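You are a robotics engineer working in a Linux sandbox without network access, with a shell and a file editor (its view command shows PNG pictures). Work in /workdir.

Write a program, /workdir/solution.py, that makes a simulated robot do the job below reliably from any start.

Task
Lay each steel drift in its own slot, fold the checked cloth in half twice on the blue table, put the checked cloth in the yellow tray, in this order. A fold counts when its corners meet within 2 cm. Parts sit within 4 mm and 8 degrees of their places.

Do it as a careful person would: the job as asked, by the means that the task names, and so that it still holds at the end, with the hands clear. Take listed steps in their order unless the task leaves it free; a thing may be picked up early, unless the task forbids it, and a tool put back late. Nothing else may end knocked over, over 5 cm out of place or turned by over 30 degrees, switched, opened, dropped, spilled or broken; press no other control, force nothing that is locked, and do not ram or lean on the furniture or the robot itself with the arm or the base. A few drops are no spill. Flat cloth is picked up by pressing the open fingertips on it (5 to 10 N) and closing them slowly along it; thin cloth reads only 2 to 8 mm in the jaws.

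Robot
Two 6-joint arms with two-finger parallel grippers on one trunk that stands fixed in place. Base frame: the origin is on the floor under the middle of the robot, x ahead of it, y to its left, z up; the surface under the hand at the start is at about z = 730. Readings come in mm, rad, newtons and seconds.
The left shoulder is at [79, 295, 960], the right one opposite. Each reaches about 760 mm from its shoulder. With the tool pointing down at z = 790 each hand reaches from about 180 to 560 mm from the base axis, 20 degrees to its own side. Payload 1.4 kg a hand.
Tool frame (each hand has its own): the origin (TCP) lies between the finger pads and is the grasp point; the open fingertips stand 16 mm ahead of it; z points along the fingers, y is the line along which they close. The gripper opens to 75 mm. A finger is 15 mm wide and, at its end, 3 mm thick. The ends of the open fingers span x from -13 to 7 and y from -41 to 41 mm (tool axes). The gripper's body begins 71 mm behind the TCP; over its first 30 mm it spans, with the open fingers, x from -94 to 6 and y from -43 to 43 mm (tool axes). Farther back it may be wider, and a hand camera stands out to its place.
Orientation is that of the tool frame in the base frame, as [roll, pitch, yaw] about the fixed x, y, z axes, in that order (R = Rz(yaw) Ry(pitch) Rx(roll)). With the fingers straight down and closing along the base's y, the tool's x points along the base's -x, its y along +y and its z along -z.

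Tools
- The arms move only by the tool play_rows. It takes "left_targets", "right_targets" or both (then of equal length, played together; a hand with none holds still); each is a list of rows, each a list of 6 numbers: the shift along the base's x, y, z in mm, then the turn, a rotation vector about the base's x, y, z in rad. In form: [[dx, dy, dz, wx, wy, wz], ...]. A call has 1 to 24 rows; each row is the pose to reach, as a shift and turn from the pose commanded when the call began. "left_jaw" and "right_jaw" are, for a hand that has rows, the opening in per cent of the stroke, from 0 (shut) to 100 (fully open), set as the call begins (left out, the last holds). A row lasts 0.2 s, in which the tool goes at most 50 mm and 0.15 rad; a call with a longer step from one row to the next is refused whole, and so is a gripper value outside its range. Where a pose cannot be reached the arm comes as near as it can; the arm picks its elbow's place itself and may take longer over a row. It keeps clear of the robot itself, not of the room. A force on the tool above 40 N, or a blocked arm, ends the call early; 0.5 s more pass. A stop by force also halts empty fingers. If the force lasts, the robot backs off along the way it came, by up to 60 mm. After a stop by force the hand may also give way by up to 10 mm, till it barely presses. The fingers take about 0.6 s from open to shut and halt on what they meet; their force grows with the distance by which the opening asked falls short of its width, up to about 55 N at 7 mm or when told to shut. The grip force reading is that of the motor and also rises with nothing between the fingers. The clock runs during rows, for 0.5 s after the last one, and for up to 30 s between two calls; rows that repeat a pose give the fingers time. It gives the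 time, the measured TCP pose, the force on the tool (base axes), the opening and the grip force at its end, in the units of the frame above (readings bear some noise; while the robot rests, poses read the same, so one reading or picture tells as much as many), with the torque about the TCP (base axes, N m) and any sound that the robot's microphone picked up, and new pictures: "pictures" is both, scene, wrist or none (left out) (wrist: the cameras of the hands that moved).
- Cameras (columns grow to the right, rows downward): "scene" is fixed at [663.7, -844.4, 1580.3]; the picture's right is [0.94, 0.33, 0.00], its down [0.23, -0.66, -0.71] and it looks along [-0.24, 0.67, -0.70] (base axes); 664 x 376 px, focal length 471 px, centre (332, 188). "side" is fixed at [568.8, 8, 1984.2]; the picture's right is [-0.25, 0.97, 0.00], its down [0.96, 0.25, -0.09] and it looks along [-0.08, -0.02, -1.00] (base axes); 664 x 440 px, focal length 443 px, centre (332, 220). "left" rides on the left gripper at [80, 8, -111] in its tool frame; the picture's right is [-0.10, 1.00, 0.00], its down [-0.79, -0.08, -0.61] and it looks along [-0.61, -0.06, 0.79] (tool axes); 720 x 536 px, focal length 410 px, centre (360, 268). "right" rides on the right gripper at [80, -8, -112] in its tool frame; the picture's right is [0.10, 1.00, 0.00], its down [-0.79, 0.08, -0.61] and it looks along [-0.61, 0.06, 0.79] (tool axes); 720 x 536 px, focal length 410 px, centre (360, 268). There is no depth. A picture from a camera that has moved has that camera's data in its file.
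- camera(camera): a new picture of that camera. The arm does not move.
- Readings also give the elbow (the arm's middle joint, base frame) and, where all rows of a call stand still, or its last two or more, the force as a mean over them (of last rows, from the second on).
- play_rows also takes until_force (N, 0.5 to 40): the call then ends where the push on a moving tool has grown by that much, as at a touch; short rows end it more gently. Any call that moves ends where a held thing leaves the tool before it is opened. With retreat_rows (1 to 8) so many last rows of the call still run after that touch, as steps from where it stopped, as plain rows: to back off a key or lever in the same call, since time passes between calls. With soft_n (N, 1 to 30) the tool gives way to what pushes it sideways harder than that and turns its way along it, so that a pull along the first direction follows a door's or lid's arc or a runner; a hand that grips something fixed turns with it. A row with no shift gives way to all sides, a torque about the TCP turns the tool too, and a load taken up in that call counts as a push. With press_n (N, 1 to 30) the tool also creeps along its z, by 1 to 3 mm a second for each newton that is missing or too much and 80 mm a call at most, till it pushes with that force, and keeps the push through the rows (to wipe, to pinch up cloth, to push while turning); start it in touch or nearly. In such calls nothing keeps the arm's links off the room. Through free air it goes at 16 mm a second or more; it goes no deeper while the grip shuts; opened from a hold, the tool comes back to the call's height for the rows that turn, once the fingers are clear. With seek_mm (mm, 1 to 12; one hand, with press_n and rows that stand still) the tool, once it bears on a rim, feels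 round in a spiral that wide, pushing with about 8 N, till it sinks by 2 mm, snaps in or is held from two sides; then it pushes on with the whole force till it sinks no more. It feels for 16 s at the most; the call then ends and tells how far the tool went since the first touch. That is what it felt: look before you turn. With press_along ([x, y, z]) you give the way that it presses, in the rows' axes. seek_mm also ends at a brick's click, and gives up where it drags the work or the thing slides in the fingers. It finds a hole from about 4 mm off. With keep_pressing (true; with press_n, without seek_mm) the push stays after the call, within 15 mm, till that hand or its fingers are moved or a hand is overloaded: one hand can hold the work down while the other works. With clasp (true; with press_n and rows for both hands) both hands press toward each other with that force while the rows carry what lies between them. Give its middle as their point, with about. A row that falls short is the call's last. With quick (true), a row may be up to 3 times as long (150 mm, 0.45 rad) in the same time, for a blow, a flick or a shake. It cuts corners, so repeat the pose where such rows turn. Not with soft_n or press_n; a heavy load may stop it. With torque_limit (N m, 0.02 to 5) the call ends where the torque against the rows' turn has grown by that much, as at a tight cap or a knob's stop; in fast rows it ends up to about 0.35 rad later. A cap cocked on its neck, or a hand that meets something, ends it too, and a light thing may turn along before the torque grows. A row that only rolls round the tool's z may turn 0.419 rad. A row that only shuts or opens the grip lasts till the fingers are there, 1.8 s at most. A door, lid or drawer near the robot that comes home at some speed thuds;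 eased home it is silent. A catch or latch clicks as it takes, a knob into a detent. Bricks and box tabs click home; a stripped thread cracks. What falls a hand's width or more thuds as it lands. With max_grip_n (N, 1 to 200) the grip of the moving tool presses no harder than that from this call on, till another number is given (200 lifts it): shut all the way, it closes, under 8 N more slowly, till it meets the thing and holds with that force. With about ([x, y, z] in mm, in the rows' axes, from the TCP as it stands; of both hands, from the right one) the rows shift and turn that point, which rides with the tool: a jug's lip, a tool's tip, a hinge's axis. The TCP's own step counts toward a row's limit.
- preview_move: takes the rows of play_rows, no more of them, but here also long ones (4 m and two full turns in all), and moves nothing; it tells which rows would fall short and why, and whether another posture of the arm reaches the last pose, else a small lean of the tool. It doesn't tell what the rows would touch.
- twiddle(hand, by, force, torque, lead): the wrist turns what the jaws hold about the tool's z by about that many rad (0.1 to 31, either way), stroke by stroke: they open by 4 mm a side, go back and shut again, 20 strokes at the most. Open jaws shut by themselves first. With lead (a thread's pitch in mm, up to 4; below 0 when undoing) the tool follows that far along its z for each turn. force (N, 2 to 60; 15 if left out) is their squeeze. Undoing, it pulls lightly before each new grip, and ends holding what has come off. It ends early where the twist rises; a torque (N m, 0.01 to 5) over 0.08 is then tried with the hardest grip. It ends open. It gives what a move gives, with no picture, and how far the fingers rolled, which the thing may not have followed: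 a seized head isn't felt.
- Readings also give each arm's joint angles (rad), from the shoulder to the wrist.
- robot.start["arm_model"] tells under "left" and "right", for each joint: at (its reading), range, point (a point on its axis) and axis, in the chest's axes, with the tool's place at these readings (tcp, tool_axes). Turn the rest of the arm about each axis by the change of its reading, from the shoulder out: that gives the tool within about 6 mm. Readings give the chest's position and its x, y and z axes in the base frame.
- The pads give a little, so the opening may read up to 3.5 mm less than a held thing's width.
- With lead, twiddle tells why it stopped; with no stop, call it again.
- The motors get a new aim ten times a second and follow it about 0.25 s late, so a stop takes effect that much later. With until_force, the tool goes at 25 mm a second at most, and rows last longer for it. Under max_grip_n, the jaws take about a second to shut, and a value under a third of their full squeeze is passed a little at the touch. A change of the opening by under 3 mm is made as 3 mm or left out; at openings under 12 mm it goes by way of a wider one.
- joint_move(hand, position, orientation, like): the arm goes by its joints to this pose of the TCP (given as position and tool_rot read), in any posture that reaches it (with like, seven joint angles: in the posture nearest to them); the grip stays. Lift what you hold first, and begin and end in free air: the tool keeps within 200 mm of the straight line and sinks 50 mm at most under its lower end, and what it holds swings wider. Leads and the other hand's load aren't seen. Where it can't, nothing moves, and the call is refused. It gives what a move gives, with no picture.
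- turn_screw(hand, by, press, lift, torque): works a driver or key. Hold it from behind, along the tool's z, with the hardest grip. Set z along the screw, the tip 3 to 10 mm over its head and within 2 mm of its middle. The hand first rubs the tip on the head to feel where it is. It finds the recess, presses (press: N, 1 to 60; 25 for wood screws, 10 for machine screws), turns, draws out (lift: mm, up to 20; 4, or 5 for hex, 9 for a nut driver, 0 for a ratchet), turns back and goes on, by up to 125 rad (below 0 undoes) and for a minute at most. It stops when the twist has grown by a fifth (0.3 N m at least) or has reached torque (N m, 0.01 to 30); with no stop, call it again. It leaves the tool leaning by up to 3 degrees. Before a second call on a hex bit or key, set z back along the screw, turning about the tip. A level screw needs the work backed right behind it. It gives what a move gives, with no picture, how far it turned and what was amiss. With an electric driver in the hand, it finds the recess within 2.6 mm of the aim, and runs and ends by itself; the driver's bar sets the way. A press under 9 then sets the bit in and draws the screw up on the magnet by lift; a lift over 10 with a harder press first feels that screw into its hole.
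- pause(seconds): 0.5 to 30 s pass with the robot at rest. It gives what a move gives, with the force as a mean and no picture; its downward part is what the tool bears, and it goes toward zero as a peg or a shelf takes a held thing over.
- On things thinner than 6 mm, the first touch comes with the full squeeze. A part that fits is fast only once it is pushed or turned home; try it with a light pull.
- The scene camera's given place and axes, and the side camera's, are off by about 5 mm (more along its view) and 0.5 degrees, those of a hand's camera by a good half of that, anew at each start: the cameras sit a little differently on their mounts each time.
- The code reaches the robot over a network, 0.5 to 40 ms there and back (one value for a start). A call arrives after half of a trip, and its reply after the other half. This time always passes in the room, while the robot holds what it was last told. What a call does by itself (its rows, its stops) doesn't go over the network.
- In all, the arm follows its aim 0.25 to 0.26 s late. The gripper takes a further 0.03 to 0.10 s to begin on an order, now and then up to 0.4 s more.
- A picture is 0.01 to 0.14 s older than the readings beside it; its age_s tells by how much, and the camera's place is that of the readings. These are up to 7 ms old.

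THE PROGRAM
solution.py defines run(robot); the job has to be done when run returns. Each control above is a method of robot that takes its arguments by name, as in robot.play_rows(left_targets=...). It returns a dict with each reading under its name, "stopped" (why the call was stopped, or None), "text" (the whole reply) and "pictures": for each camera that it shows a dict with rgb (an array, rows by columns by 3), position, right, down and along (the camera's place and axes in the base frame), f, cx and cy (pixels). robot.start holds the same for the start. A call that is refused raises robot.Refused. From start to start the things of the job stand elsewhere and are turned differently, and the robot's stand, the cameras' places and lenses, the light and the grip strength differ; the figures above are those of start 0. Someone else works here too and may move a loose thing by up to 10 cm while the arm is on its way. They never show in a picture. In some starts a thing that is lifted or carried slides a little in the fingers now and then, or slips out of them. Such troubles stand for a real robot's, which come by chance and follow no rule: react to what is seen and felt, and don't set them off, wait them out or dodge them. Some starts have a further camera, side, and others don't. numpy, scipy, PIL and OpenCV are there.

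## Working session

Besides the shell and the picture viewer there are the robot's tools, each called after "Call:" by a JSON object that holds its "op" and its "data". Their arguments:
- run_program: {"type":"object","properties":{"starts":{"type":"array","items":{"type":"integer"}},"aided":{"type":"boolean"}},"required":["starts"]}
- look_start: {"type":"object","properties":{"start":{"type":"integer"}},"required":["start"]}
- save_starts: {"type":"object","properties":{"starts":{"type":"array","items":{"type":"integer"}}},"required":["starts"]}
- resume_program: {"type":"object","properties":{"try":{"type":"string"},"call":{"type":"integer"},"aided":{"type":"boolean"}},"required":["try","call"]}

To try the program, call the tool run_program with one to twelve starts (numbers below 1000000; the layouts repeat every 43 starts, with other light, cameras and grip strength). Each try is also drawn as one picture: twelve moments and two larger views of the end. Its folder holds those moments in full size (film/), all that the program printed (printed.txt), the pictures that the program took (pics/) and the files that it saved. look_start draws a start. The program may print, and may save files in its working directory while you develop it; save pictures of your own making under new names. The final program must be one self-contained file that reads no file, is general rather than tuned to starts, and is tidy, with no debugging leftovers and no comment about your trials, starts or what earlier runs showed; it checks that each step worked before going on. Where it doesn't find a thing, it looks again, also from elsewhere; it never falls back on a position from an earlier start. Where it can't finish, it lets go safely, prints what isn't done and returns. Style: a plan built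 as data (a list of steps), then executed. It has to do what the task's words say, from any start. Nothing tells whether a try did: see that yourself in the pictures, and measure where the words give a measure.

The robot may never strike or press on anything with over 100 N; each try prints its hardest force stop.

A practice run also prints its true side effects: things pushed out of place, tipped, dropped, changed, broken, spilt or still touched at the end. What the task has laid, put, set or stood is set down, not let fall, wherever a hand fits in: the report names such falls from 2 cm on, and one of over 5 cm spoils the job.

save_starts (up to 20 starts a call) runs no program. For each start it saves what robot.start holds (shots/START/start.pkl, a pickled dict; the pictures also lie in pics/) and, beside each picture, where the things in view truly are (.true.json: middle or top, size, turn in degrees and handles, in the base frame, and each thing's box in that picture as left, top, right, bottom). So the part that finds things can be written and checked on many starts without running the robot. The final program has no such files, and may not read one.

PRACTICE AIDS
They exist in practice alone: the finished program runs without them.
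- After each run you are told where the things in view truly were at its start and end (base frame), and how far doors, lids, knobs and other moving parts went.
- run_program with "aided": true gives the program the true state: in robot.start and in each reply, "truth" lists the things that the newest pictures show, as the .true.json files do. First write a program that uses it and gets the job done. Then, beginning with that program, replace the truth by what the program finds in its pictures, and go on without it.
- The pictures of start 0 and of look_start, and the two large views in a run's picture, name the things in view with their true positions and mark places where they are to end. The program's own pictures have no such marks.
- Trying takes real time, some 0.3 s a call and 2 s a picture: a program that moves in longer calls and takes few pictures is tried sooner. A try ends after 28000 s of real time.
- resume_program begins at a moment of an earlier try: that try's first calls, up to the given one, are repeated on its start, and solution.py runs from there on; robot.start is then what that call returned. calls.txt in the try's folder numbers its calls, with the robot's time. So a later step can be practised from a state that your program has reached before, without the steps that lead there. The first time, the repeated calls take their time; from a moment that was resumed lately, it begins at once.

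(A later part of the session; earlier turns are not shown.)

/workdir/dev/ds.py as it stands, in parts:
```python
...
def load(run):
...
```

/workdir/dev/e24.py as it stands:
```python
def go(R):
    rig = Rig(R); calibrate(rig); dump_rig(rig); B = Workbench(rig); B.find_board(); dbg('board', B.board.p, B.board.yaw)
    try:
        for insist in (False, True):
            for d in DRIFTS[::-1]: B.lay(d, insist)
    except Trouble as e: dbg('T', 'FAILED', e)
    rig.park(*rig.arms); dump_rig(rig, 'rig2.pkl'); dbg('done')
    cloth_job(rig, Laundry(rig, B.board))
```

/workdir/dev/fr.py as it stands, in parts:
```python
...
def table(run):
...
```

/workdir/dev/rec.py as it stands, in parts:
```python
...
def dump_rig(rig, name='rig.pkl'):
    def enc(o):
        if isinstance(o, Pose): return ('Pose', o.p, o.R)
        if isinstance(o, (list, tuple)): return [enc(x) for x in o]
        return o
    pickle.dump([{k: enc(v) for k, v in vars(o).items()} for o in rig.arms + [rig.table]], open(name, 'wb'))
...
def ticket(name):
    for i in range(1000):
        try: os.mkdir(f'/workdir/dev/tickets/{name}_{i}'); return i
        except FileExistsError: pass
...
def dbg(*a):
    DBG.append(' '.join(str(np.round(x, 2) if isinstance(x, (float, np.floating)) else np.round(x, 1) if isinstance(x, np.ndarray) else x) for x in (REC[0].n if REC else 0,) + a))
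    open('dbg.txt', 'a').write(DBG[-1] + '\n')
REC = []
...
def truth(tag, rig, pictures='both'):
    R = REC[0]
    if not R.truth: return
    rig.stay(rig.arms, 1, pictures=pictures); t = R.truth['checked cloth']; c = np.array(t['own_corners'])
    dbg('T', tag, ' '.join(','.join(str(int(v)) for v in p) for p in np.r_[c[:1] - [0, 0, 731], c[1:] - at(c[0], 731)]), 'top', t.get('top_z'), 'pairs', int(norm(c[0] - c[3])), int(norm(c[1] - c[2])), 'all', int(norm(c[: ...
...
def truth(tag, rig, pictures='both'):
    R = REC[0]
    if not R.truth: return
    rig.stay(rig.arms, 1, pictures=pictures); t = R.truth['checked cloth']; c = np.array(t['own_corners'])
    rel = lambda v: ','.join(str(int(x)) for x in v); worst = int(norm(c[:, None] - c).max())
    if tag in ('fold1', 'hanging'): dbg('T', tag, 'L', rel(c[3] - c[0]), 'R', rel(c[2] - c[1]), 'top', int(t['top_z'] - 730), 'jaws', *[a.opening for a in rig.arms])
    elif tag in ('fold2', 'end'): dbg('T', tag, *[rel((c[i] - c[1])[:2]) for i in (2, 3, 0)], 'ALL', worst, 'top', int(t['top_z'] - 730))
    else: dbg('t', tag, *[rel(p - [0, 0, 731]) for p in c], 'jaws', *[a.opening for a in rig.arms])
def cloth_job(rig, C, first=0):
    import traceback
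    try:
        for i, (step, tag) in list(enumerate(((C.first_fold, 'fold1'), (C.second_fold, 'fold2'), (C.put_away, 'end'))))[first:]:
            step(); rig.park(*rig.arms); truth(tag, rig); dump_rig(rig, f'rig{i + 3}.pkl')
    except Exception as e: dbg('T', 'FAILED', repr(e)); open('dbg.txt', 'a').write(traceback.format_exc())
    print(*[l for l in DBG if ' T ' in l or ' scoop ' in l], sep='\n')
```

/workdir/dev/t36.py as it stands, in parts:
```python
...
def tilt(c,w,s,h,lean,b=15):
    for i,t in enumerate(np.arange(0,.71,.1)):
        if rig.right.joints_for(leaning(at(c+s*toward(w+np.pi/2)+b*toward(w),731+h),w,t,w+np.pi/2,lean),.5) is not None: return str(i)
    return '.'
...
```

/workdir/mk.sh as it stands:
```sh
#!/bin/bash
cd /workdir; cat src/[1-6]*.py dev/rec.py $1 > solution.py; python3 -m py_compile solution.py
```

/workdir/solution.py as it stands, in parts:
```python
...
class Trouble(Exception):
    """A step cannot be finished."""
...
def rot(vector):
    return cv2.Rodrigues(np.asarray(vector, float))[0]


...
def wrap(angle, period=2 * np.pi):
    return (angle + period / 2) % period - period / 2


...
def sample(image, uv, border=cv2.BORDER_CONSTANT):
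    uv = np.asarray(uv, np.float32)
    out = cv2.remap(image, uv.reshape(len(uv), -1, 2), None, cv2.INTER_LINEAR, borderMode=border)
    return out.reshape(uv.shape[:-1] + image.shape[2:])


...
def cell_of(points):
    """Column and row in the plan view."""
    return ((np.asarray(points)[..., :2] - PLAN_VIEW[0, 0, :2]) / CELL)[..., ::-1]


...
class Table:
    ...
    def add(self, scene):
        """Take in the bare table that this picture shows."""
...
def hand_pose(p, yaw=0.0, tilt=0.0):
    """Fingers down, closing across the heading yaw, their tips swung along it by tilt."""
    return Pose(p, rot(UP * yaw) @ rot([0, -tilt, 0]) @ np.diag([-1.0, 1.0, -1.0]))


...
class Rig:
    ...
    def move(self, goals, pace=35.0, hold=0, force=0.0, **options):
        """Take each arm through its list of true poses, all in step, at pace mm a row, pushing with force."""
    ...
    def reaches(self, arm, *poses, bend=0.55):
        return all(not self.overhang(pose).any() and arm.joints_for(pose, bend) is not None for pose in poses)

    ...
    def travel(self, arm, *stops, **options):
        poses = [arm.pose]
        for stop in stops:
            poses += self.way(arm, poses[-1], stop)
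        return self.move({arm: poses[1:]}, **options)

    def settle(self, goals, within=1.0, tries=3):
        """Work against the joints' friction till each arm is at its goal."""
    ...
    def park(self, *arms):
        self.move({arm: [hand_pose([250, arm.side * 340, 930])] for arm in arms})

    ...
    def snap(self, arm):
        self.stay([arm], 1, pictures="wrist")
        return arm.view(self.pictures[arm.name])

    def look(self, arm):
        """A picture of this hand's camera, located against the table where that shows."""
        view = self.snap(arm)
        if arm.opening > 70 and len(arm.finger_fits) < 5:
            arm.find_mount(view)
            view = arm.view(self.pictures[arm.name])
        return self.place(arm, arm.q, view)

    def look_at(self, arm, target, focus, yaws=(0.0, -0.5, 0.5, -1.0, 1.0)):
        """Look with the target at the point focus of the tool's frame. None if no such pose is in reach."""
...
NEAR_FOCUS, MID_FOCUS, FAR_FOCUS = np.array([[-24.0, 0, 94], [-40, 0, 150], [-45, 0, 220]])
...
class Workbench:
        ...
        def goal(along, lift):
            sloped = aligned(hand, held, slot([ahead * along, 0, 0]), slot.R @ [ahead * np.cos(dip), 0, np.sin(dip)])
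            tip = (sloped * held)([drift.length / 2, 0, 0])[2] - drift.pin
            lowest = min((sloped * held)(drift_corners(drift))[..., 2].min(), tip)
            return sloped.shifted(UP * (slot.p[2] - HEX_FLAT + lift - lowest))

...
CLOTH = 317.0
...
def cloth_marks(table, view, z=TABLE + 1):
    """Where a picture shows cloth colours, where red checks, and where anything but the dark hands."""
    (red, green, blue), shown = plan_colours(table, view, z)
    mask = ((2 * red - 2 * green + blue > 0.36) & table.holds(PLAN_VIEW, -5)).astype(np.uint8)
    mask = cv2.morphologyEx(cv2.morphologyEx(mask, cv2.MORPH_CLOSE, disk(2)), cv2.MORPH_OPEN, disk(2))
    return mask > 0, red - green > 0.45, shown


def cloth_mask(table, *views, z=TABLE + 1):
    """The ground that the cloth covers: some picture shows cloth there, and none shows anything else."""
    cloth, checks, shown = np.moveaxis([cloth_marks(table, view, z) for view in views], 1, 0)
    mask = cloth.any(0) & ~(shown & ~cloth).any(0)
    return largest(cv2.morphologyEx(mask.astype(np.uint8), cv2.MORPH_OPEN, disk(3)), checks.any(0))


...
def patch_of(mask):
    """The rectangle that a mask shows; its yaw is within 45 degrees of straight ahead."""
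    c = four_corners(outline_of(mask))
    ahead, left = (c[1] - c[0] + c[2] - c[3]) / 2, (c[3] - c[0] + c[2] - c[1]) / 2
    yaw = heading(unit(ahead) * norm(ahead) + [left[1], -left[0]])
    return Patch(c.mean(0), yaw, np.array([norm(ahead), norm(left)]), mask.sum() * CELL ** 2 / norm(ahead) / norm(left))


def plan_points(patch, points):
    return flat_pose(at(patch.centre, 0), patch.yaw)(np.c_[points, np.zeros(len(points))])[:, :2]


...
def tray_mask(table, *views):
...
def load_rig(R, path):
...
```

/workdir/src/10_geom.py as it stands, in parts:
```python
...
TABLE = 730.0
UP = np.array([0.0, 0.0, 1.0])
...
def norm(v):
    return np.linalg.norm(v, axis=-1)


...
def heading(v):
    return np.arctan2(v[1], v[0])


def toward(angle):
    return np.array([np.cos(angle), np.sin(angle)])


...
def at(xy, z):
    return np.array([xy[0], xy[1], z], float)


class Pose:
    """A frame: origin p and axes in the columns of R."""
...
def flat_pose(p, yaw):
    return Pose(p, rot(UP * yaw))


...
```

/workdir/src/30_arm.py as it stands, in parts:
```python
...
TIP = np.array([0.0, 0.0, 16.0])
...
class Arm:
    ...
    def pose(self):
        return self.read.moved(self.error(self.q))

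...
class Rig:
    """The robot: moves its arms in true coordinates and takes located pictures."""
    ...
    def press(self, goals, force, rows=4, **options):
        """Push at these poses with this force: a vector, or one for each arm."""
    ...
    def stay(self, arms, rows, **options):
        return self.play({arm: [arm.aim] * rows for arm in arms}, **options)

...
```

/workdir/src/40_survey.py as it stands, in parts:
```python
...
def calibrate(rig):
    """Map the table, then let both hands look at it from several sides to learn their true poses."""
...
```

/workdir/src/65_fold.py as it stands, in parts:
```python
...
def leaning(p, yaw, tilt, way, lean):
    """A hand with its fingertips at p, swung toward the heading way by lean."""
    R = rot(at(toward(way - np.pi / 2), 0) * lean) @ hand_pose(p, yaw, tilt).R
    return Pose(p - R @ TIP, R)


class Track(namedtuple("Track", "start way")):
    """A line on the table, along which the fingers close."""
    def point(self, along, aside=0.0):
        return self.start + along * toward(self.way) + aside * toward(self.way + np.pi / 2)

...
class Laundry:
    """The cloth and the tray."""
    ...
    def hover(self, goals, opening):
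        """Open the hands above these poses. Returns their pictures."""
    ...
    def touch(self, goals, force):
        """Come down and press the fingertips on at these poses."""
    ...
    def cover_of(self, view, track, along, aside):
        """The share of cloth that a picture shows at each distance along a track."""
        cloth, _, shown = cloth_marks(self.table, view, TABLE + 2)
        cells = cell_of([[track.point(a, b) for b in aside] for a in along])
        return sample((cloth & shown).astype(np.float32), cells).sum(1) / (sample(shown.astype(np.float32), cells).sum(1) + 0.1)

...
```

```bash
cd /workdir; cat > dev/e28.py <<'E'
def cs(rig, pictures='scene'):
    rig.stay(rig.arms, 1, pictures=pictures); return np.array(REC[0].truth['checked cloth']['own_corners'])
def facing(rig, spots, yaw, along, height, lean=0.0, tilt=0.0):
    return {a: leaning(at(p + along * toward(yaw), TABLE + height), yaw - a.side * np.pi / 2, tilt, yaw, lean) for a, p in zip(rig.arms, spots)}
def grab(C, c, W, inner, F, soft, half=136):
    rig = C.rig; yaw = heading(c[0] - c[1]) - np.pi / 2; mid = c[:2, :2].mean(0)
    spots = [Track(mid, yaw).point(0, a.side * half) for a in rig.arms]
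    views = C.hover(facing(rig, spots, yaw, inner - W / 2, 1), W)
    spots = [p + toward(yaw) * (24.5 - C.cover_of(v, Track(p, yaw), np.arange(-24, 25), range(-9, 10, 3)).sum()) for p, v in zip(spots, views)]
    goals = facing(rig, spots, yaw, inner - W / 2, 1.5, 0.02); C.touch(goals, F)
    if soft:
        rig.stay(rig.arms, 12, jaw=0, max_grip_n=7)
        rig.press({a: Pose(at(a.pose.p, goals[a].p[2]), goals[a].R) for a in rig.arms}, -UP); rig.stay(rig.arms, 3); rig.stay(rig.arms, 3, jaw=0, max_grip_n=60)
    else: rig.stay(rig.arms, 8, jaw=0, max_grip_n=60)
    return [a.pose(TIP)[:2] for a in rig.arms], yaw, np.array([(a.pose(TIP)[:2] - p) @ toward(yaw) for a, p in zip(rig.arms, spots)])
def go(R):
    rig = Rig(R); calibrate(rig); C = Laundry(rig, flat_pose([600, 300, 746], 0)); dbg('board', np.array([600., 300, 746]), 0.0)
    k = ticket('r'); G = [(52, 44, 7, 0), (52, 44, 10, 1), (46, 34, 10, 1), (46, 52, 7, 0)][k % 4]; print('grip', G)
    c = cs(rig); dump_rig(rig, 'rig2.pkl')
    for lean, h, W in np.roll([(0.25, 12, 40), (0.6, 9, 40), (0.6, 25, 40), (0.1, 25, 70), (0.4, 18, 60)], k, 0):
      try:
        spots, yaw, moved = grab(C, c, *G); u = toward(yaw)
        C.go([facing(rig, spots, yaw, 0, 25), facing(rig, spots, yaw, 10, 60, lean)], pace=12); cs(rig, 'both'); j = [a.opening for a in rig.arms]; n0 = R.n
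        C.go([facing(rig, spots, yaw, -5, 35, lean), facing(rig, spots, yaw, -10, h, lean)], pace=12, hold=1); m = cs(rig, 'both')
        tips = np.array([a.pose(TIP)[:2] for a in rig.arms])
        rig.stay(rig.arms, 5, jaw=W); cs(rig, 'wrist')
        C.go([facing(rig, spots, yaw, -10 - o, h + z, lean) for o, z in ((12, 22), (15, 70))], pace=12); c = cs(rig, 'both')
        print(n0, (lean, h, W), 'jaws', *j, 'hand', moved.round(), 's', (316 - (m[[3, 2], :2] - tips) @ u).round(), 'held', ((m[:2, :2] - tips) @ u).round(), 'u', ((c[:2, :2] - tips) @ u).round(), 'len', norm(c[[3, 2]] - c[:2]).round(), int(norm(c[0] - c[1])), 'top', int(R.truth['checked cloth']['top_z'] - 730))
      except Trouble as e: print(e); break
E
./mk.sh dev/e28.py
```

```text
(no output)
```

Call:
{"op": "run_program", "data": {"starts": [8,12,33,39], "aided": true}}

```text
start 8: the program ran to its end; ended at 177 s after 104 calls; force stops 0; side effects: none; picture: runs/068_start8/film.png
truly, at the start (base frame, mm): long drift middle [410.0, 238.0, 738.0], turned -99.0 degrees; medium drift middle [327.0, 251.0, 738.0], turned 115.0 degrees; short drift middle [457.0, 286.0, 738.0], turned -91.0 degrees; stubby drift middle [421.0, 416.0, 738.0], turned -23.0 degrees; tiny drift middle [497.0, 164.0, 738.0], turned -122.0 degrees; checked cloth middle [562.0, -28.0, 731.0], its own corners [[402.0, 125.0, 731.0], [412.0, -190.0, 731.0], [725.0, -181.0, 731.0], [717.0, 134.0, 731.0]], 100% lying open; blue table top [595.0, 35.0, 730.0], turned -90.0 degrees; yellow tray top [587.0, -342.0, 734.0], turned -79.0 degrees
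truly, at the end (base frame, mm): long drift middle [410.0, 238.0, 738.0], turned -99.0 degrees; medium drift middle [327.0, 251.0, 738.0], turned 115.0 degrees; short drift middle [457.0, 286.0, 738.0], turned -91.0 degrees; stubby drift middle [421.0, 416.0, 738.0], turned -23.0 degrees; tiny drift middle [497.0, 164.0, 738.0], turned -122.0 degrees; checked cloth middle [448.0, -68.0, 736.0], its own corners [[404.0, 103.0, 731.0], [413.0, -200.0, 731.0], [565.0, -231.0, 731.0], [586.0, 73.0, 731.0]], 67% lying open; blue table top [595.0, 35.0, 730.0], turned -90.0 degrees; yellow tray top [587.0, -342.0, 734.0], turned -79.0 degrees; yellow tray middle [587.0, -342.0, 745.0], turned -79.0 degrees
grip (52, 44, 7, 0)
32 (np.float64(0.25), np.float64(12.0), np.float64(40.0)) jaws 2.6 2.6 hand [22. 21.] s [46. 44.] held [-10.  -6.] u [-46. -45.] len [316. 317.] 315 top 7
49 (np.float64(0.6), np.float64(9.0), np.float64(40.0)) jaws 2.6 2.6 hand [24. 22.] s [48. 45.] held [-9. -6.] u [-14. -12.] len [282. 283.] 315 top 20
66 (np.float64(0.6), np.float64(25.0), np.float64(40.0)) jaws 0.0 2.2 hand [16. 14.] s [52. 85.] held [-10.  13.] u [-10.  -3.] len [275. 235.] 310 top 37
81 (np.float64(0.1), np.float64(25.0), np.float64(70.0)) jaws 4.2 3.2 hand [22. 10.] s [ 87. 145.] held [ -8. -13.] u [-22.  -6.] len [253. 180.] 309 top 37
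98 (np.float64(0.4), np.float64(18.0), np.float64(60.0)) jaws 1.6 7.0 hand [17.  9.] s [121. 172.] held [28. -3.] u [17. -5.] len [184. 155.] 303 top 33

start 12: the program ran to its end; ended at 200 s after 117 calls; force stops 0; side effects: none; picture: runs/068_start12/film.png
truly, at the start (base frame, mm): long drift middle [437.0, 168.0, 738.0], turned -92.0 degrees; medium drift middle [354.0, 342.0, 738.0], turned -85.0 degrees; short drift middle [444.0, 367.0, 738.0], turned -108.0 degrees; stubby drift middle [500.0, 348.0, 738.0], turned 96.0 degrees; tiny drift middle [512.0, 120.0, 738.0], turned -132.0 degrees; checked cloth middle [602.0, -88.0, 731.0], its own corners [[433.0, 55.0, 731.0], [459.0, -252.0, 731.0], [774.0, -231.0, 731.0], [747.0, 83.0, 731.0]], 100% lying open; blue table top [595.0, -15.0, 730.0], turned -90.0 degrees; yellow tray top [562.0, -370.0, 734.0], turned -92.0 degrees; yellow tray middle [562.0, -370.0, 745.0], turned -92.0 degrees
truly, at the end (base frame, mm): long drift middle [437.0, 168.0, 738.0], turned -92.0 degrees; medium drift middle [354.0, 342.0, 738.0], turned -85.0 degrees; short drift middle [444.0, 367.0, 738.0], turned -108.0 degrees; stubby drift middle [500.0, 348.0, 738.0], turned 96.0 degrees; tiny drift middle [512.0, 120.0, 738.0], turned -132.0 degrees; checked cloth middle [466.0, -111.0, 733.0], its own corners [[313.0, 45.0, 739.0], [379.0, -249.0, 733.0], [617.0, -258.0, 750.0], [624.0, 44.0, 731.0]], 93% lying open; blue table top [595.0, -15.0, 730.0], turned -90.0 degrees; yellow tray top [562.0, -370.0, 734.0], turned -92.0 degrees; yellow tray middle [562.0, -370.0, 745.0], turned -92.0 degrees
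truly, parts that move: door turns from 0 (shut) to 100 (open) degrees: 0 at the start, 0 to 0 on the way, 0 at the end
grip (46, 34, 10, 1)
37 (np.float64(0.1), np.float64(25.0), np.float64(70.0)) jaws 2.4 2.7 hand [16. 11.] s [27. 28.] held [12. 11.] u [-28. -17.] len [317. 304.] 309 top 21
55 (np.float64(0.4), np.float64(18.0), np.float64(60.0)) jaws 2.1 2.1 hand [15.  3.] s [24. 36.] held [14. 13.] u [-25. -32.] len [317. 312.] 309 top 17
74 (np.float64(0.25), np.float64(12.0), np.float64(40.0)) jaws 2.1 2.1 hand [16. 12.] s [26. 35.] held [14.  8.] u [-27. -25.] len [317. 308.] 309 top 19
93 (np.float64(0.6), np.float64(9.0), np.float64(40.0)) jaws 1.5 2.4 hand [14. 14.] s [13. 29.] held [13. 11.] u [-9.  6.] len [313. 281.] 301 top 20
111 (np.float64(0.6), np.float64(25.0), np.float64(40.0)) jaws 2.7 2.7 hand [14.  0.] s [36. 65.] held [ 7. 16.] u [-30.  15.] len [311. 239.] 301 top 24

start 33: the program ran to its end; ended at 183 s after 102 calls; force stops 0; side effects: none; picture: runs/068_start33/film.png
truly, at the start (base frame, mm): long drift middle [395.0, 266.0, 738.0], turned -91.0 degrees; medium drift middle [386.0, 436.0, 738.0], turned 67.0 degrees; short drift middle [496.0, 245.0, 738.0], turned -88.0 degrees; stubby drift middle [335.0, 284.0, 738.0], turned 84.0 degrees; tiny drift middle [487.0, 463.0, 738.0], turned -118.0 degrees; checked cloth middle [586.0, 34.0, 731.0], its own corners [[435.0, 196.0, 731.0], [427.0, -120.0, 731.0], [740.0, -128.0, 731.0], [750.0, 187.0, 731.0]], 100% lying open; blue table top [595.0, 85.0, 730.0], turned -90.0 degrees; yellow tray top [474.0, -305.0, 734.0], turned -86.0 degrees; yellow tray middle [474.0, -305.0, 745.0], turned -86.0 degrees
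truly, at the end (base frame, mm): long drift middle [391.0, 267.0, 738.0], turned -100.0 degrees; medium drift middle [386.0, 436.0, 738.0], turned 67.0 degrees; short drift middle [496.0, 245.0, 738.0], turned -88.0 degrees; stubby drift middle [335.0, 284.0, 738.0], turned 84.0 degrees; tiny drift middle [487.0, 463.0, 738.0], turned -118.0 degrees; checked cloth middle [487.0, 42.0, 732.0], its own corners [[443.0, 211.0, 732.0], [335.0, -61.0, 731.0], [599.0, -147.0, 731.0], [670.0, 164.0, 731.0]], 89% lying open; blue table top [595.0, 85.0, 730.0], turned -90.0 degrees; yellow tray top [474.0, -305.0, 734.0], turned -86.0 degrees; yellow tray middle [474.0, -305.0, 745.0], turned -86.0 degrees
grip (46, 52, 7, 0)
32 (np.float64(0.6), np.float64(25.0), np.float64(40.0)) jaws 1.8 0.0 hand [25. 27.] s [39. 43.] held [ -0. -44.] u [-23. -46.] len [303. 319.] 308 top 14
47 (np.float64(0.1), np.float64(25.0), np.float64(70.0)) jaws 2.6 0.0 hand [23. 27.] s [65. 52.] held [-12. -52.] u [-59. -50.] len [312. 315.] 311 top 16
64 (np.float64(0.4), np.float64(18.0), np.float64(60.0)) jaws 2.6 2.3 hand [23. 26.] s [60. 58.] held [-12. -13.] u [-50. -52.] len [305. 310.] 310 top 16
79 (np.float64(0.25), np.float64(12.0), np.float64(40.0)) jaws 2.3 2.6 hand [22. 27.] s [63. 64.] held [-19. -16.] u [-31. -60.] len [284. 313.] 296 top 27
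96 (np.float64(0.6), np.float64(9.0), np.float64(40.0)) jaws 1.8 2.3 hand [25. 26.] s [64. 57.] held [26.  3.] u [ 21. -18.] len [232. 278.] 292 top 26

start 39: the program ran to its end; ended at 199 s after 115 calls; force stops 0; side effects: none; picture: runs/068_start39/film.png
truly, at the start (base frame, mm): long drift middle [409.0, 303.0, 738.0], turned -87.0 degrees; medium drift middle [454.0, 397.0, 738.0], turned -86.0 degrees; short drift middle [362.0, 357.0, 738.0], turned -83.0 degrees; stubby drift middle [501.0, 365.0, 738.0], turned -80.0 degrees; tiny drift middle [521.0, 165.0, 738.0], turned -79.0 degrees; checked cloth middle [580.0, -30.0, 731.0], its own corners [[409.0, 111.0, 731.0], [442.0, -203.0, 731.0], [755.0, -171.0, 731.0], [722.0, 143.0, 731.0]], 100% lying open; blue table top [595.0, 35.0, 730.0], turned -90.0 degrees; yellow tray top [592.0, -336.0, 734.0], turned -89.0 degrees
truly, at the end (base frame, mm): long drift middle [409.0, 303.0, 738.0], turned -87.0 degrees; medium drift middle [454.0, 397.0, 738.0], turned -86.0 degrees; short drift middle [362.0, 357.0, 738.0], turned -83.0 degrees; stubby drift middle [501.0, 365.0, 738.0], turned -80.0 degrees; tiny drift middle [521.0, 165.0, 738.0], turned -79.0 degrees; checked cloth middle [462.0, -53.0, 734.0], its own corners [[407.0, 110.0, 731.0], [424.0, -201.0, 734.0], [605.0, -208.0, 731.0], [586.0, 111.0, 731.0]], 75% lying open; blue table top [595.0, 35.0, 730.0], turned -90.0 degrees; yellow tray top [592.0, -336.0, 734.0], turned -89.0 degrees; yellow tray middle [592.0, -336.0, 745.0], turned -89.0 degrees
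grip (52, 44, 10, 1)
35 (np.float64(0.4), np.float64(18.0), np.float64(60.0)) jaws 2.4 2.4 hand [22. 24.] s [35. 34.] held [7. 5.] u [-32. -35.] len [313. 318.] 314 top 8
53 (np.float64(0.25), np.float64(12.0), np.float64(40.0)) jaws 2.4 2.4 hand [21. 25.] s [36. 33.] held [7. 5.] u [-34. -33.] len [314. 317.] 313 top 6
71 (np.float64(0.6), np.float64(9.0), np.float64(40.0)) jaws 2.4 2.4 hand [23. 22.] s [33. 33.] held [8. 5.] u [ 3. -2.] len [279. 284.] 315 top 21
89 (np.float64(0.6), np.float64(25.0), np.float64(40.0)) jaws 2.1 2.4 hand [13. 10.] s [68. 79.] held [29. 28.] u [26. 30.] len [222. 207.] 309 top 26
109 (np.float64(0.1), np.float64(25.0), np.float64(70.0)) jaws 1.8 1.8 hand [11.  9.] s [116. 120.] held [27. 19.] u [23. 17.] len [179. 181.] 311 top 38
```

```bash
cd /workdir; cat > src/65_fold.py <<'E'


# ---------------------------------------------------------------- folding

X = dict(bias=58, lean2=0.09, s1=34, s2=25, rl2=0.25, h2=16, W2=55)
INSET, SPAN = 22.0, 52.0
HANG = CLOTH - 34
SPREAD = [(8, HANG + 14), (30, HANG - 8), (100, HANG - 78), (165, 138)]


class Track(namedtuple("Track", "start way")):
    """A line on the table, along which the fingers close."""

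    def point(self, along, aside=0.0):
        return self.start + along * toward(self.way) + aside * toward(self.way + np.pi / 2)

    def moved(self, along, aside=0.0, turn=0.0):
        return Track(self.point(along, aside), self.way + turn)

    def hand(self, arm, along, height, lean=0.0, tilt=0.0):
        """The pose with the fingertips over this point, swung along the track by lean and across it by tilt."""
        yaw = wrap(self.way + np.pi / 2 + 0.6 * arm.side, np.pi) - 0.6 * arm.side
        R = rot(at(toward(self.way - np.pi / 2), 0) * lean) @ hand_pose(UP, yaw, tilt).R
        return Pose(at(self.point(along), TABLE + height) - R @ TIP, R)


def side_track(patch, turn, aside=0.0):
    """The track that enters a patch at the middle of a side, heading this many quarter turns left of its yaw."""
    return Track(patch.centre, patch.yaw + turn * np.pi / 2).moved(-patch.size[turn % 2] / 2, aside)


class Laundry:
    """The cloth and the tray."""

    def __init__(self, rig, board):
        self.rig, self.table = rig, rig.table
        self.tray = None

    def views(self, *looks):
        """The scene, and a look by each of these arms at its spot."""
        rig, views = self.rig, []
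        for arm, spot in looks:
            views.append(rig.look_at(arm, at(spot, TABLE), FAR_FOCUS))
            rig.park(arm)
        rig.park(*rig.arms)
        scene = rig.scene()
        self.table.add(scene)
        return [scene] + [view for view in views if view]

    def find(self, close=True):
        rough = patch_of(cloth_mask(self.table, *self.views()))
        if not close:
            return rough
        spots = plan_points(rough, [[0, 0.4 * rough.size[1]], [0, -0.4 * rough.size[1]]])
        cloth = patch_of(cloth_mask(self.table, *self.views(*zip(self.rig.arms, spots))))
        dbg('cloth', *rough, '|', *cloth)
        return cloth

    def find_tray(self):
        rough = patch_of(tray_mask(self.table, *self.views()))
        self.tray = patch_of(tray_mask(self.table, *self.views((self.rig.right, rough.centre))))
        dbg('tray', *rough, '|', *self.tray)

    def poses(self, tracks, along, height, lean=0.0, free=True):
        """Each hand on its track; if free, leaning and tilting as little more as its reach asks."""
        changes = itertools.product((0, 0.1, -0.1, 0.2, -0.2, 0.35, -0.35, 0.5), (0, 0.1, 0.2, 0.35, 0.5, -0.15))
        changes = sorted(changes, key=norm)[:None if free else 1]
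        poses = {}
        for arm, track in tracks.items():
            choices = (track.hand(arm, along, height, lean + more, tilt) for more, tilt in changes)
            poses[arm] = next((pose for pose in choices if self.rig.reaches(arm, pose, bend=0.4)), None)
            if poses[arm] is None:
                raise Trouble(f"the cloth is out of the {arm.name} arm's reach")
        return poses

    def go(self, tracks, *rows, pace=15, **options):
        stops = [self.poses(tracks, *row) for row in rows]
        return self.rig.move({arm: [stop[arm] for stop in stops] for arm in tracks}, pace=pace, **options)

    def edge(self, view, track, reach, breadth=9):
        """How far along the track a picture shows the cloth to begin."""
        cloth, _, shown = cloth_marks(self.table, view, TABLE + 2)
        along = np.arange(-reach, reach + 1)
        cells = cell_of([[track.point(a, b) for b in np.linspace(-breadth, breadth, 7)] for a in along])
        share = sample((cloth & shown).astype(np.float32), cells).sum(1) / (sample(shown.astype(np.float32), cells).sum(1) + 0.1)
        return along[np.argmin(np.cumsum(share - 0.5))] + 0.5

    def corner(self, view, track, side, inset, reach=30):
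        """The track moved so as to start at the hem, inset from the corner on its left (side 1) or right."""
        track = track.moved(self.edge(view, track, reach))
        across = track.moved(22, side * inset, -side * np.pi / 2)
        return track.moved(0, -side * self.edge(view, across, reach))

    def hover(self, tracks, along, lean):
        """Open the hands above their tracks. Returns their pictures."""
        views = {}
        for arm, pose in self.poses(tracks, along, 70, lean).items():
            self.rig.travel(arm, pose, jaw=SPAN, max_grip_n=200)
            views[arm] = self.rig.look(arm)
        return views

    def scoop(self, tracks, lean):
        """Take the hem where each track starts: one finger scrapes along the table while the other draws the cloth up.
        Returns the tracks, starting at the closed fingers."""
        rig, arms, middle, height = self.rig, list(tracks), SPAN / 2 - 8, 1 + SPAN / 2 * lean
        goals, above = (self.poses(tracks, middle, height + rise, lean) for rise in (0, 12))
        self.go(tracks, (middle, height + 30, lean), (middle, height + 12, lean), pace=20, hold=1)
        rig.settle(above, 1.5, 2)
        rig.press(goals, -9 * UP, rows=5)
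        rig.stay(arms, 12, jaw=0, max_grip_n=7, pictures='wrist')
        j = [arm.opening for arm in arms]
        rig.press({arm: Pose(at(arm.pose.p, goal.p[2]), goal.R) for arm, goal in goals.items()}, -UP)
        rig.stay(arms, 3)
        rig.stay(arms, 3, jaw=0, max_grip_n=60, pictures='wrist')
        held = {arm: Track(arm.pose(TIP)[:2], track.way) for arm, track in tracks.items()}
        self.go(held, (4, 25, lean), pace=12)
        dbg('T scoop', *j, 'jaws', *[arm.opening for arm in arms], 'at', *[(held[a].start - t.start) @ toward(t.way) for a, t in tracks.items()])
        return held

    def release(self, tracks, along, height, lean, opening):
        self.rig.settle(self.poses(tracks, along, height, lean), 1.5, 2)
        truth('landed', self.rig)
        self.rig.stay(list(tracks), 5, jaw=opening)
        self.go(tracks, (along - 12, height + 22, lean), (along - 15, height + 80, lean), pace=12)

    def first_fold(self):
        rig = self.rig
        cloth = self.find(False)
        tracks = {arm: side_track(cloth, 0, arm.side * (CLOTH / 2 - INSET)) for arm in rig.arms}
        views = self.hover(tracks, 0, 0.02)
        seen = {arm: self.corner(views[arm], track, arm.side, INSET) for arm, track in tracks.items()}
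        dbg('near', *[seen[a].start - tracks[a].start for a in rig.arms], norm(seen[rig.left].start - seen[rig.right].start))
        held = self.scoop(seen, 0.02)
        half = norm(held[rig.left].start - held[rig.right].start) / 2 + 1
        self.go(held, (25, 90), (45, 200), (20, HANG + 25), pace=20)
        bed = {arm: Track(np.array([self.table.near_corner[0] + 35, 110 + arm.side * half]), 0.0) for arm in rig.arms}
        self.go(bed, (SPREAD[0][0], HANG + 25), SPREAD[0], hold=5)
        truth('hang', rig)
        self.go(bed, *SPREAD[1:], (135, 118, 0.1), (105, 88, 0.2), hold=1)
        truth('spread', rig)
        seen = {arm: self.corner(rig.snap(arm), track, arm.side, INSET, 45) for arm, track in bed.items()}
        dbg('bottom', *[seen[a].start - bed[a].start for a in rig.arms], norm(seen[rig.left].start - seen[rig.right].start), 2 * half)
        left, right = (seen[arm].start for arm in rig.arms)
        hem = Track((left + right) / 2, heading(left - right) - np.pi / 2)
        bed = {arm: hem.moved(0, arm.side * half) for arm in rig.arms}
        self.go(bed, (X['s1'] + 30, 55, 0.2), (X['s1'] + 5, 25, 0.2), (X['s1'], 16, 0.2), pace=12, hold=1)
        self.release(bed, X['s1'], 16, 0.2, 55)

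    def second_fold(self):
        rig, arm = self.rig, self.rig.left
        strip = self.find(False)
        track = side_track(strip, -1, X['bias'] - strip.size[0] / 2)
        seen = self.corner(self.hover({arm: track}, 0, X['lean2'])[arm], track, -1, X['bias'])
        dbg('end', seen.start - track.start)
        held = self.scoop({arm: seen}, X['lean2'])
        bed = seen.moved(CLOTH, 0, np.pi)
        lean = X['rl2']
        self.go({arm: bed}, (255, 70), (185, 115), (125, 105, lean / 2), (90, 80, lean), hold=1)
        truth('over', rig)
        seen = self.corner(rig.snap(arm), bed, 1, X['bias'])
        dbg('other end', seen.start - bed.start)
        self.go({arm: seen}, (X['s2'] + 30, 55, lean), (X['s2'] + 5, 25, lean), (X['s2'], X['h2'], lean), pace=12, hold=1)
        self.release({arm: seen}, X['s2'], X['h2'], lean, X['W2'])

    def put_away(self):
        pass
E
cat > dev/t50.py <<'E'
import sys; exec(open('solution.py').read())
log = pickle.load(open('runs/068_start8/log.pkl', 'rb'))
class R: start = log[0][2]
rig = load_rig(R, 'runs/068_start8/rig2.pkl'); C = Laundry(rig, None); rig.table.far_corner[:] = 785, 435
def show(tr, rows):
    out = []
    for row in rows:
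        try:
            p = C.poses(tr, *row); out.append('/'.join('%.2f,%.2f' % (v.R[0, 2], v.R[1, 2]) for v in p.values()))
        except Trouble as e: out.append('X' + str(e)[24:28])
    print(*out)
for near in (205, 255, 305):
    bed = {a: Track(np.array([near + 35, 110 + a.side * 137]), 0.0) for a in rig.arms}
    show(bed, [(8, HANG + 25)] + SPREAD + [(105, 88, .2), (34, 16, .2), (19, 96, .2)])
    t = Track(np.array([near + 35 + 58, 110 + 158]), -np.pi / 2); show({rig.left: t}, [(0, 70, .09), (18, 3, .09)]); show({rig.left: t.moved(317, 0, np.pi)}, [(185, 115), (90, 80, .25), (25, 16, .25), (10, 96, .25)])
for x, y in ((225, -37), (262, -48), (443, -86), (415, -138), (428, 33)):
    show({a: Track(np.array([x - a.side * 16, y + a.side * 137]), 0.12) for a in rig.arms}, [(0, 70, .02), (18, 1, .02), (45, 200), (40, HANG + 25)])
E
./mk.sh dev/e24.py; python3 dev/t50.py
```

```text
0.34,0.00/0.00,0.20 0.19,-0.20/0.10,0.10 0.10,-0.10/0.00,0.10 0.00,0.00/0.00,0.00 0.00,0.00/0.00,0.00 0.20,0.00/0.20,0.00 0.20,0.00/0.20,0.00 0.20,0.00/0.20,0.00
0.00,-0.09 0.00,-0.09
0.00,0.00 0.00,0.25 0.00,0.25 0.10,0.25
0.20,-0.10/0.10,0.20 0.20,0.00/0.10,0.10 0.10,0.00/0.10,0.10 0.00,0.00/0.00,0.00 0.00,0.00/0.00,0.00 0.20,0.00/0.20,0.00 0.20,0.00/0.20,0.00 0.20,0.00/0.20,0.00
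0.00,-0.09 0.00,-0.09
0.00,0.00 0.00,0.25 0.00,0.25 0.10,0.15
0.20,-0.10/0.10,0.20 0.20,0.00/0.10,0.20 0.10,0.00/0.10,0.10 0.00,0.00/0.10,0.00 0.00,0.00/0.10,0.10 0.20,0.00/0.20,0.00 0.20,0.00/0.20,0.00 0.20,0.00/0.20,0.00
0.00,-0.09 0.00,-0.09
0.00,0.00 0.10,0.25 0.10,0.15 0.20,0.15
Xleft -0.08,-0.01/0.02,0.00 0.00,0.00/0.00,0.00 0.22,-0.17/0.09,0.11
0.02,0.00/0.02,0.00 0.02,0.00/0.02,0.00 0.00,0.00/0.00,0.00 0.22,-0.17/0.09,0.11
0.02,0.00/0.02,0.00 0.02,0.00/0.02,0.00 0.12,-0.19/0.00,0.00 0.36,-0.30/0.34,0.04
0.02,0.00/0.02,0.00 0.02,0.00/0.02,0.00 0.22,-0.17/0.00,0.00 0.36,-0.30/0.20,0.02
0.02,0.00/0.02,0.00 0.02,0.00/0.02,0.00 0.01,-0.10/0.10,0.01 0.34,0.04/0.34,0.04
```

```bash
cd /workdir; sed -i 's/(25, 90), (45, 200), (20, HANG + 25), pace=20/(25, 90), (35, 230), pace=20/' src/65_fold.py; python3 - <<'E'
s=open('dev/rec.py').read()
s=s.replace("(C.second_fold, 'fold2'), (C.put_away, 'end'))))[first:]","(C.second_fold, 'fold2'), (C.put_away, 'end'))))[first:last]").replace("def cloth_job(rig, C, first=0):","def cloth_job(rig, C, first=0, last=3):").replace(" or ' scoop ' in l","")
open('dev/rec.py','w').write(s)
s=open('dev/e24.py').read().replace("B.board))","B.board), 0, 2)"); open('dev/e24.py','w').write(s)
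E
./mk.sh dev/e24.py
```

```text
(no output)
```

Call:
{"op": "run_program", "data": {"starts": [0,2,13,17,22,35], "aided": true}}

```text
start 0: the program ran to its end; ended at 334 s after 191 calls; force stops 0; side effects: none; picture: runs/069_start0/film.png
truly, at the start (base frame, mm): long drift middle [384.0, 187.0, 738.0], turned 103.0 degrees; medium drift middle [362.0, 377.0, 738.0], turned -97.0 degrees; short drift middle [303.0, 168.0, 738.0], turned 123.0 degrees; stubby drift middle [432.0, 330.0, 738.0], turned -136.0 degrees; tiny drift middle [458.0, 145.0, 738.0], turned -45.0 degrees; checked cloth middle [493.0, -95.0, 731.0], its own corners [[316.0, 38.0, 731.0], [361.0, -270.0, 731.0], [673.0, -228.0, 731.0], [628.0, 84.0, 731.0]], 100% lying open; blue table top [545.0, -15.0, 730.0], turned -90.0 degrees; yellow tray top [422.0, -390.0, 734.0], turned -96.0 degrees; yellow tray middle [422.0, -390.0, 745.0], turned -96.0 degrees
truly, at the end (base frame, mm): long drift middle [579.0, 336.0, 754.0], turned -180.0 degrees; medium drift middle [579.0, 288.0, 754.0], turned -179.0 degrees; short drift middle [579.0, 240.0, 754.0], turned 179.0 degrees; stubby drift middle [579.0, 192.0, 754.0], turned 180.0 degrees; tiny drift middle [579.0, 144.0, 754.0], turned 0.0 degrees; checked cloth middle [386.0, 43.0, 740.0], its own corners [[290.0, -20.0, 731.0], [329.0, -29.0, 732.0], [317.0, -25.0, 731.0], [340.0, -16.0, 743.0]], 26% lying open; blue table top [545.0, -15.0, 730.0], turned -90.0 degrees; yellow tray top [422.0, -390.0, 734.0], turned -96.0 degrees; yellow tray middle [422.0, -390.0, 745.0], turned -96.0 degrees
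154 T scoop 3.4 23.2 jaws 2.2 2.5 at 13.5 16.08
170 T fold1 L -6,12,-2 R -33,5,-7 top 38 jaws 55.2 54.9
181 T scoop 27.3 jaws 2.8 at 14.39
191 T fold2 -12,4 11,13 -39,9 ALL 51 top 62

start 2: the program ran to its end; ended at 412 s after 200 calls; force stops 0; side effects: none; picture: runs/069_start2/film.png
truly, at the start (base frame, mm): long drift middle [417.0, 245.0, 738.0], turned -92.0 degrees; medium drift middle [348.0, 169.0, 738.0], turned -107.0 degrees; short drift middle [458.0, 225.0, 738.0], turned -96.0 degrees; stubby drift middle [460.0, 394.0, 738.0], turned 103.0 degrees; tiny drift middle [477.0, 118.0, 738.0], turned -103.0 degrees; checked cloth middle [516.0, -73.0, 731.0], its own corners [[341.0, 63.0, 731.0], [384.0, -250.0, 731.0], [694.0, -208.0, 731.0], [653.0, 104.0, 731.0]], 100% lying open; blue table top [595.0, -15.0, 730.0], turned -90.0 degrees; yellow tray top [495.0, -387.0, 734.0], turned -93.0 degrees
truly, at the end (base frame, mm): long drift middle [629.0, 335.0, 754.0], turned 0.0 degrees; medium drift middle [629.0, 289.0, 754.0], turned 0.0 degrees; short drift middle [629.0, 241.0, 754.0], turned 0.0 degrees; stubby drift middle [629.0, 191.0, 754.0], turned 0.0 degrees; tiny drift middle [629.0, 144.0, 754.0], turned 0.0 degrees; checked cloth middle [418.0, 65.0, 740.0], its own corners [[332.0, 15.0, 738.0], [410.0, 12.0, 741.0], [338.0, 16.0, 731.0], [345.0, 9.0, 746.0]], 24% lying open; blue table top [595.0, -15.0, 730.0], turned -90.0 degrees; yellow tray top [495.0, -387.0, 734.0], turned -93.0 degrees; yellow tray middle [495.0, -387.0, 745.0], turned -93.0 degrees; door middle [-149.0, 522.0, 999.0], turned to 0.0 degrees (shut 0.0, open 100.0)
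truly, parts that move: door turns from 0 (shut) to 100 (open) degrees: 0 at the start, 0 to 0 on the way, 0 at the end
162 T scoop 2.9 2.9 jaws 2.2 2.2 at 13.52 24.4
178 T fold1 L -21,19,-2 R -69,-11,-21 top 40 jaws 54.7 54.4
189 T scoop 29.5 jaws 2.5 at 14.95
200 T fold2 -72,4 -65,-3 -78,3 ALL 78 top 43

start 13: the program ran to its end; ended at 476 s after 258 calls; force stops 0; side effects: none; picture: runs/069_start13/film.png
truly, at the start (base frame, mm): long drift middle [405.0, 260.0, 738.0], turned -92.0 degrees; medium drift middle [345.0, 279.0, 738.0], turned 89.0 degrees; short drift middle [493.0, 305.0, 738.0], turned 147.0 degrees; stubby drift middle [517.0, 441.0, 738.0], turned -161.0 degrees; tiny drift middle [435.0, 131.0, 738.0], turned -5.0 degrees; checked cloth middle [535.0, -35.0, 731.0], its own corners [[362.0, 103.0, 731.0], [400.0, -210.0, 731.0], [712.0, -173.0, 731.0], [674.0, 141.0, 731.0]], 100% lying open; blue table top [595.0, 35.0, 730.0], turned -90.0 degrees; yellow tray top [587.0, -355.0, 734.0], turned -87.0 degrees
truly, at the end (base frame, mm): long drift middle [629.0, 385.0, 754.0], turned 0.0 degrees; medium drift middle [629.0, 338.0, 754.0], turned 0.0 degrees; short drift middle [629.0, 291.0, 754.0], turned -180.0 degrees; stubby drift middle [630.0, 242.0, 754.0], turned 179.0 degrees; tiny drift middle [629.0, 195.0, 754.0], turned 0.0 degrees; checked cloth middle [450.0, 51.0, 738.0], its own corners [[418.0, -17.0, 751.0], [366.0, -1.0, 732.0], [365.0, -7.0, 732.0], [403.0, 9.0, 774.0]], 25% lying open; blue table top [595.0, 35.0, 730.0], turned -90.0 degrees; yellow tray top [587.0, -355.0, 734.0], turned -87.0 degrees; yellow tray middle [587.0, -355.0, 745.0], turned -87.0 degrees
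  STOP 118 stopped in row 1 (left hand): the held thing left the tool; the commanded pose is now the measured one
  REACH 218
219 T scoop 2.4 2.8 jaws 2.4 2.4 at 9.83 24.68
235 T fold1 L -33,0,-2 R 0,-7,0 top 22 jaws 55.4 55.0
248 T scoop 7.4 jaws 3.2 at 17.72
258 T fold2 -1,-6 37,10 52,-16 ALL 58 top 53

start 17: the program ran to its end; ended at 878 s after 350 calls; force stops 0; side effects: wiper is still touched; picture: runs/069_start17/film.png
truly, at the start (base frame, mm): long drift middle [324.0, 361.0, 738.0], turned -91.0 degrees; medium drift middle [261.0, 316.0, 738.0], turned -94.0 degrees; short drift middle [367.0, 235.0, 738.0], turned -95.0 degrees; stubby drift middle [395.0, 438.0, 738.0], turned 179.0 degrees; tiny drift middle [413.0, 190.0, 738.0], turned -90.0 degrees; checked cloth middle [479.0, -16.0, 731.0], its own corners [[310.0, 128.0, 731.0], [338.0, -187.0, 731.0], [651.0, -160.0, 731.0], [624.0, 155.0, 731.0]], 100% lying open; blue table top [495.0, 35.0, 730.0], turned -90.0 degrees; yellow tray top [390.0, -348.0, 734.0], turned -92.0 degrees; yellow tray middle [390.0, -348.0, 745.0], turned -92.0 degrees
truly, at the end (base frame, mm): long drift middle [324.0, 361.0, 738.0], turned -91.0 degrees; medium drift middle [529.0, 337.0, 754.0], turned 180.0 degrees; short drift middle [529.0, 289.0, 754.0], turned -1.0 degrees; stubby drift middle [395.0, 438.0, 738.0], turned 179.0 degrees; tiny drift middle [529.0, 195.0, 754.0], turned 0.0 degrees; checked cloth middle [271.0, -141.0, 770.0], its own corners [[265.0, -77.0, 747.0], [282.0, -129.0, 740.0], [309.0, -100.0, 740.0], [305.0, -122.0, 793.0]], 15% lying open; blue table top [495.0, 35.0, 730.0], turned -90.0 degrees; yellow tray top [390.0, -348.0, 734.0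], turned -92.0 degrees; yellow tray middle [390.0, -348.0, 745.0], turned -92.0 degrees
  REACH 347
  REACH 348
301 T FAILED there is no room to turn the long drift
317 T scoop 0.0 2.6 jaws 0.0 1.9 at 12.76 15.54
334 T fold1 L 2,108,0 R 103,9,-3 top 59 jaws 54.7 55.2
346 T scoop 22.3 jaws 3.1 at 26.48
350 T FAILED Trouble("the cloth is out of the left arm's reach")

start 22: the program ran to its end; ended at 346 s after 199 calls; force stops 0; side effects: none; picture: runs/069_start22/film.png
truly, at the start (base frame, mm): long drift middle [355.0, 220.0, 738.0], turned -90.0 degrees; medium drift middle [304.0, 135.0, 738.0], turned 89.0 degrees; short drift middle [409.0, 214.0, 738.0], turned -91.0 degrees; stubby drift middle [424.0, 353.0, 738.0], turned 10.0 degrees; tiny drift middle [411.0, 115.0, 738.0], turned -172.0 degrees; checked cloth middle [485.0, -85.0, 731.0], its own corners [[312.0, 53.0, 731.0], [350.0, -260.0, 731.0], [662.0, -223.0, 731.0], [624.0, 91.0, 731.0]], 100% lying open; blue table top [545.0, -15.0, 730.0], turned -90.0 degrees; yellow tray top [464.0, -406.0, 734.0], turned -90.0 degrees
truly, at the end (base frame, mm): long drift middle [579.0, 336.0, 754.0], turned 0.0 degrees; medium drift middle [579.0, 289.0, 754.0], turned 180.0 degrees; short drift middle [579.0, 240.0, 754.0], turned -1.0 degrees; stubby drift middle [579.0, 192.0, 754.0], turned 0.0 degrees; tiny drift middle [579.0, 146.0, 754.0], turned 176.0 degrees; checked cloth middle [373.0, 82.0, 741.0], its own corners [[315.0, 9.0, 733.0], [359.0, 4.0, 734.0], [290.0, 2.0, 731.0], [300.0, 40.0, 774.0]], 27% lying open; blue table top [545.0, -15.0, 730.0], turned -90.0 degrees; yellow tray top [464.0, -406.0, 734.0], turned -90.0 degrees; yellow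 tray middle [464.0, -406.0, 745.0], turned -90.0 degrees
160 T scoop 3.0 2.1 jaws 2.5 1.9 at 12.59 22.49
175 T fold1 L -10,39,-2 R -81,12,0 top 33 jaws 55.3 54.7
188 T scoop 26.4 jaws 1.9 at 13.02
199 T fold2 -69,-2 -59,36 -44,5 ALL 79 top 45

start 35: the program ran to its end; ended at 353 s after 195 calls; force stops 0; side effects: none; picture: runs/069_start35/film.png
truly, at the start (base frame, mm): long drift middle [375.0, 453.0, 738.0], turned 81.0 degrees; medium drift middle [308.0, 369.0, 738.0], turned 74.0 degrees; short drift middle [396.0, 264.0, 738.0], turned -86.0 degrees; stubby drift middle [453.0, 482.0, 738.0], turned 109.0 degrees; tiny drift middle [456.0, 323.0, 738.0], turned -109.0 degrees; checked cloth middle [465.0, 6.0, 731.0], its own corners [[289.0, 140.0, 731.0], [334.0, -172.0, 731.0], [645.0, -128.0, 731.0], [601.0, 184.0, 731.0]], 100% lying open; blue table top [545.0, 85.0, 730.0], turned -90.0 degrees; yellow tray top [529.0, -282.0, 734.0], turned -86.0 degrees; yellow tray middle [529.0, -282.0, 745.0], turned -86.0 degrees
truly, at the end (base frame, mm): long drift middle [579.0, 436.0, 754.0], turned 0.0 degrees; medium drift middle [579.0, 387.0, 754.0], turned 0.0 degrees; short drift middle [579.0, 340.0, 754.0], turned 0.0 degrees; stubby drift middle [579.0, 292.0, 754.0], turned 0.0 degrees; tiny drift middle [579.0, 244.0, 754.0], turned 0.0 degrees; checked cloth middle [408.0, 57.0, 737.0], its own corners [[342.0, -30.0, 741.0], [339.0, -12.0, 736.0], [335.0, -17.0, 731.0], [355.0, -3.0, 754.0]], 27% lying open; blue table top [545.0, 85.0, 730.0], turned -90.0 degrees; yellow tray top [529.0, -282.0, 734.0], turned -86.0 degrees; yellow tray middle [529.0, -282.0, 745.0], turned -86.0 degrees
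157 T scoop 3.5 8.6 jaws 2.6 2.2 at 12.84 16.87
173 T fold1 L -25,6,-2 R -4,-8,-6 top 34 jaws 54.7 54.7
184 T scoop 26.6 jaws 2.2 at 13.01
195 T fold2 -4,-5 16,9 3,-18 ALL 33 top 37
```

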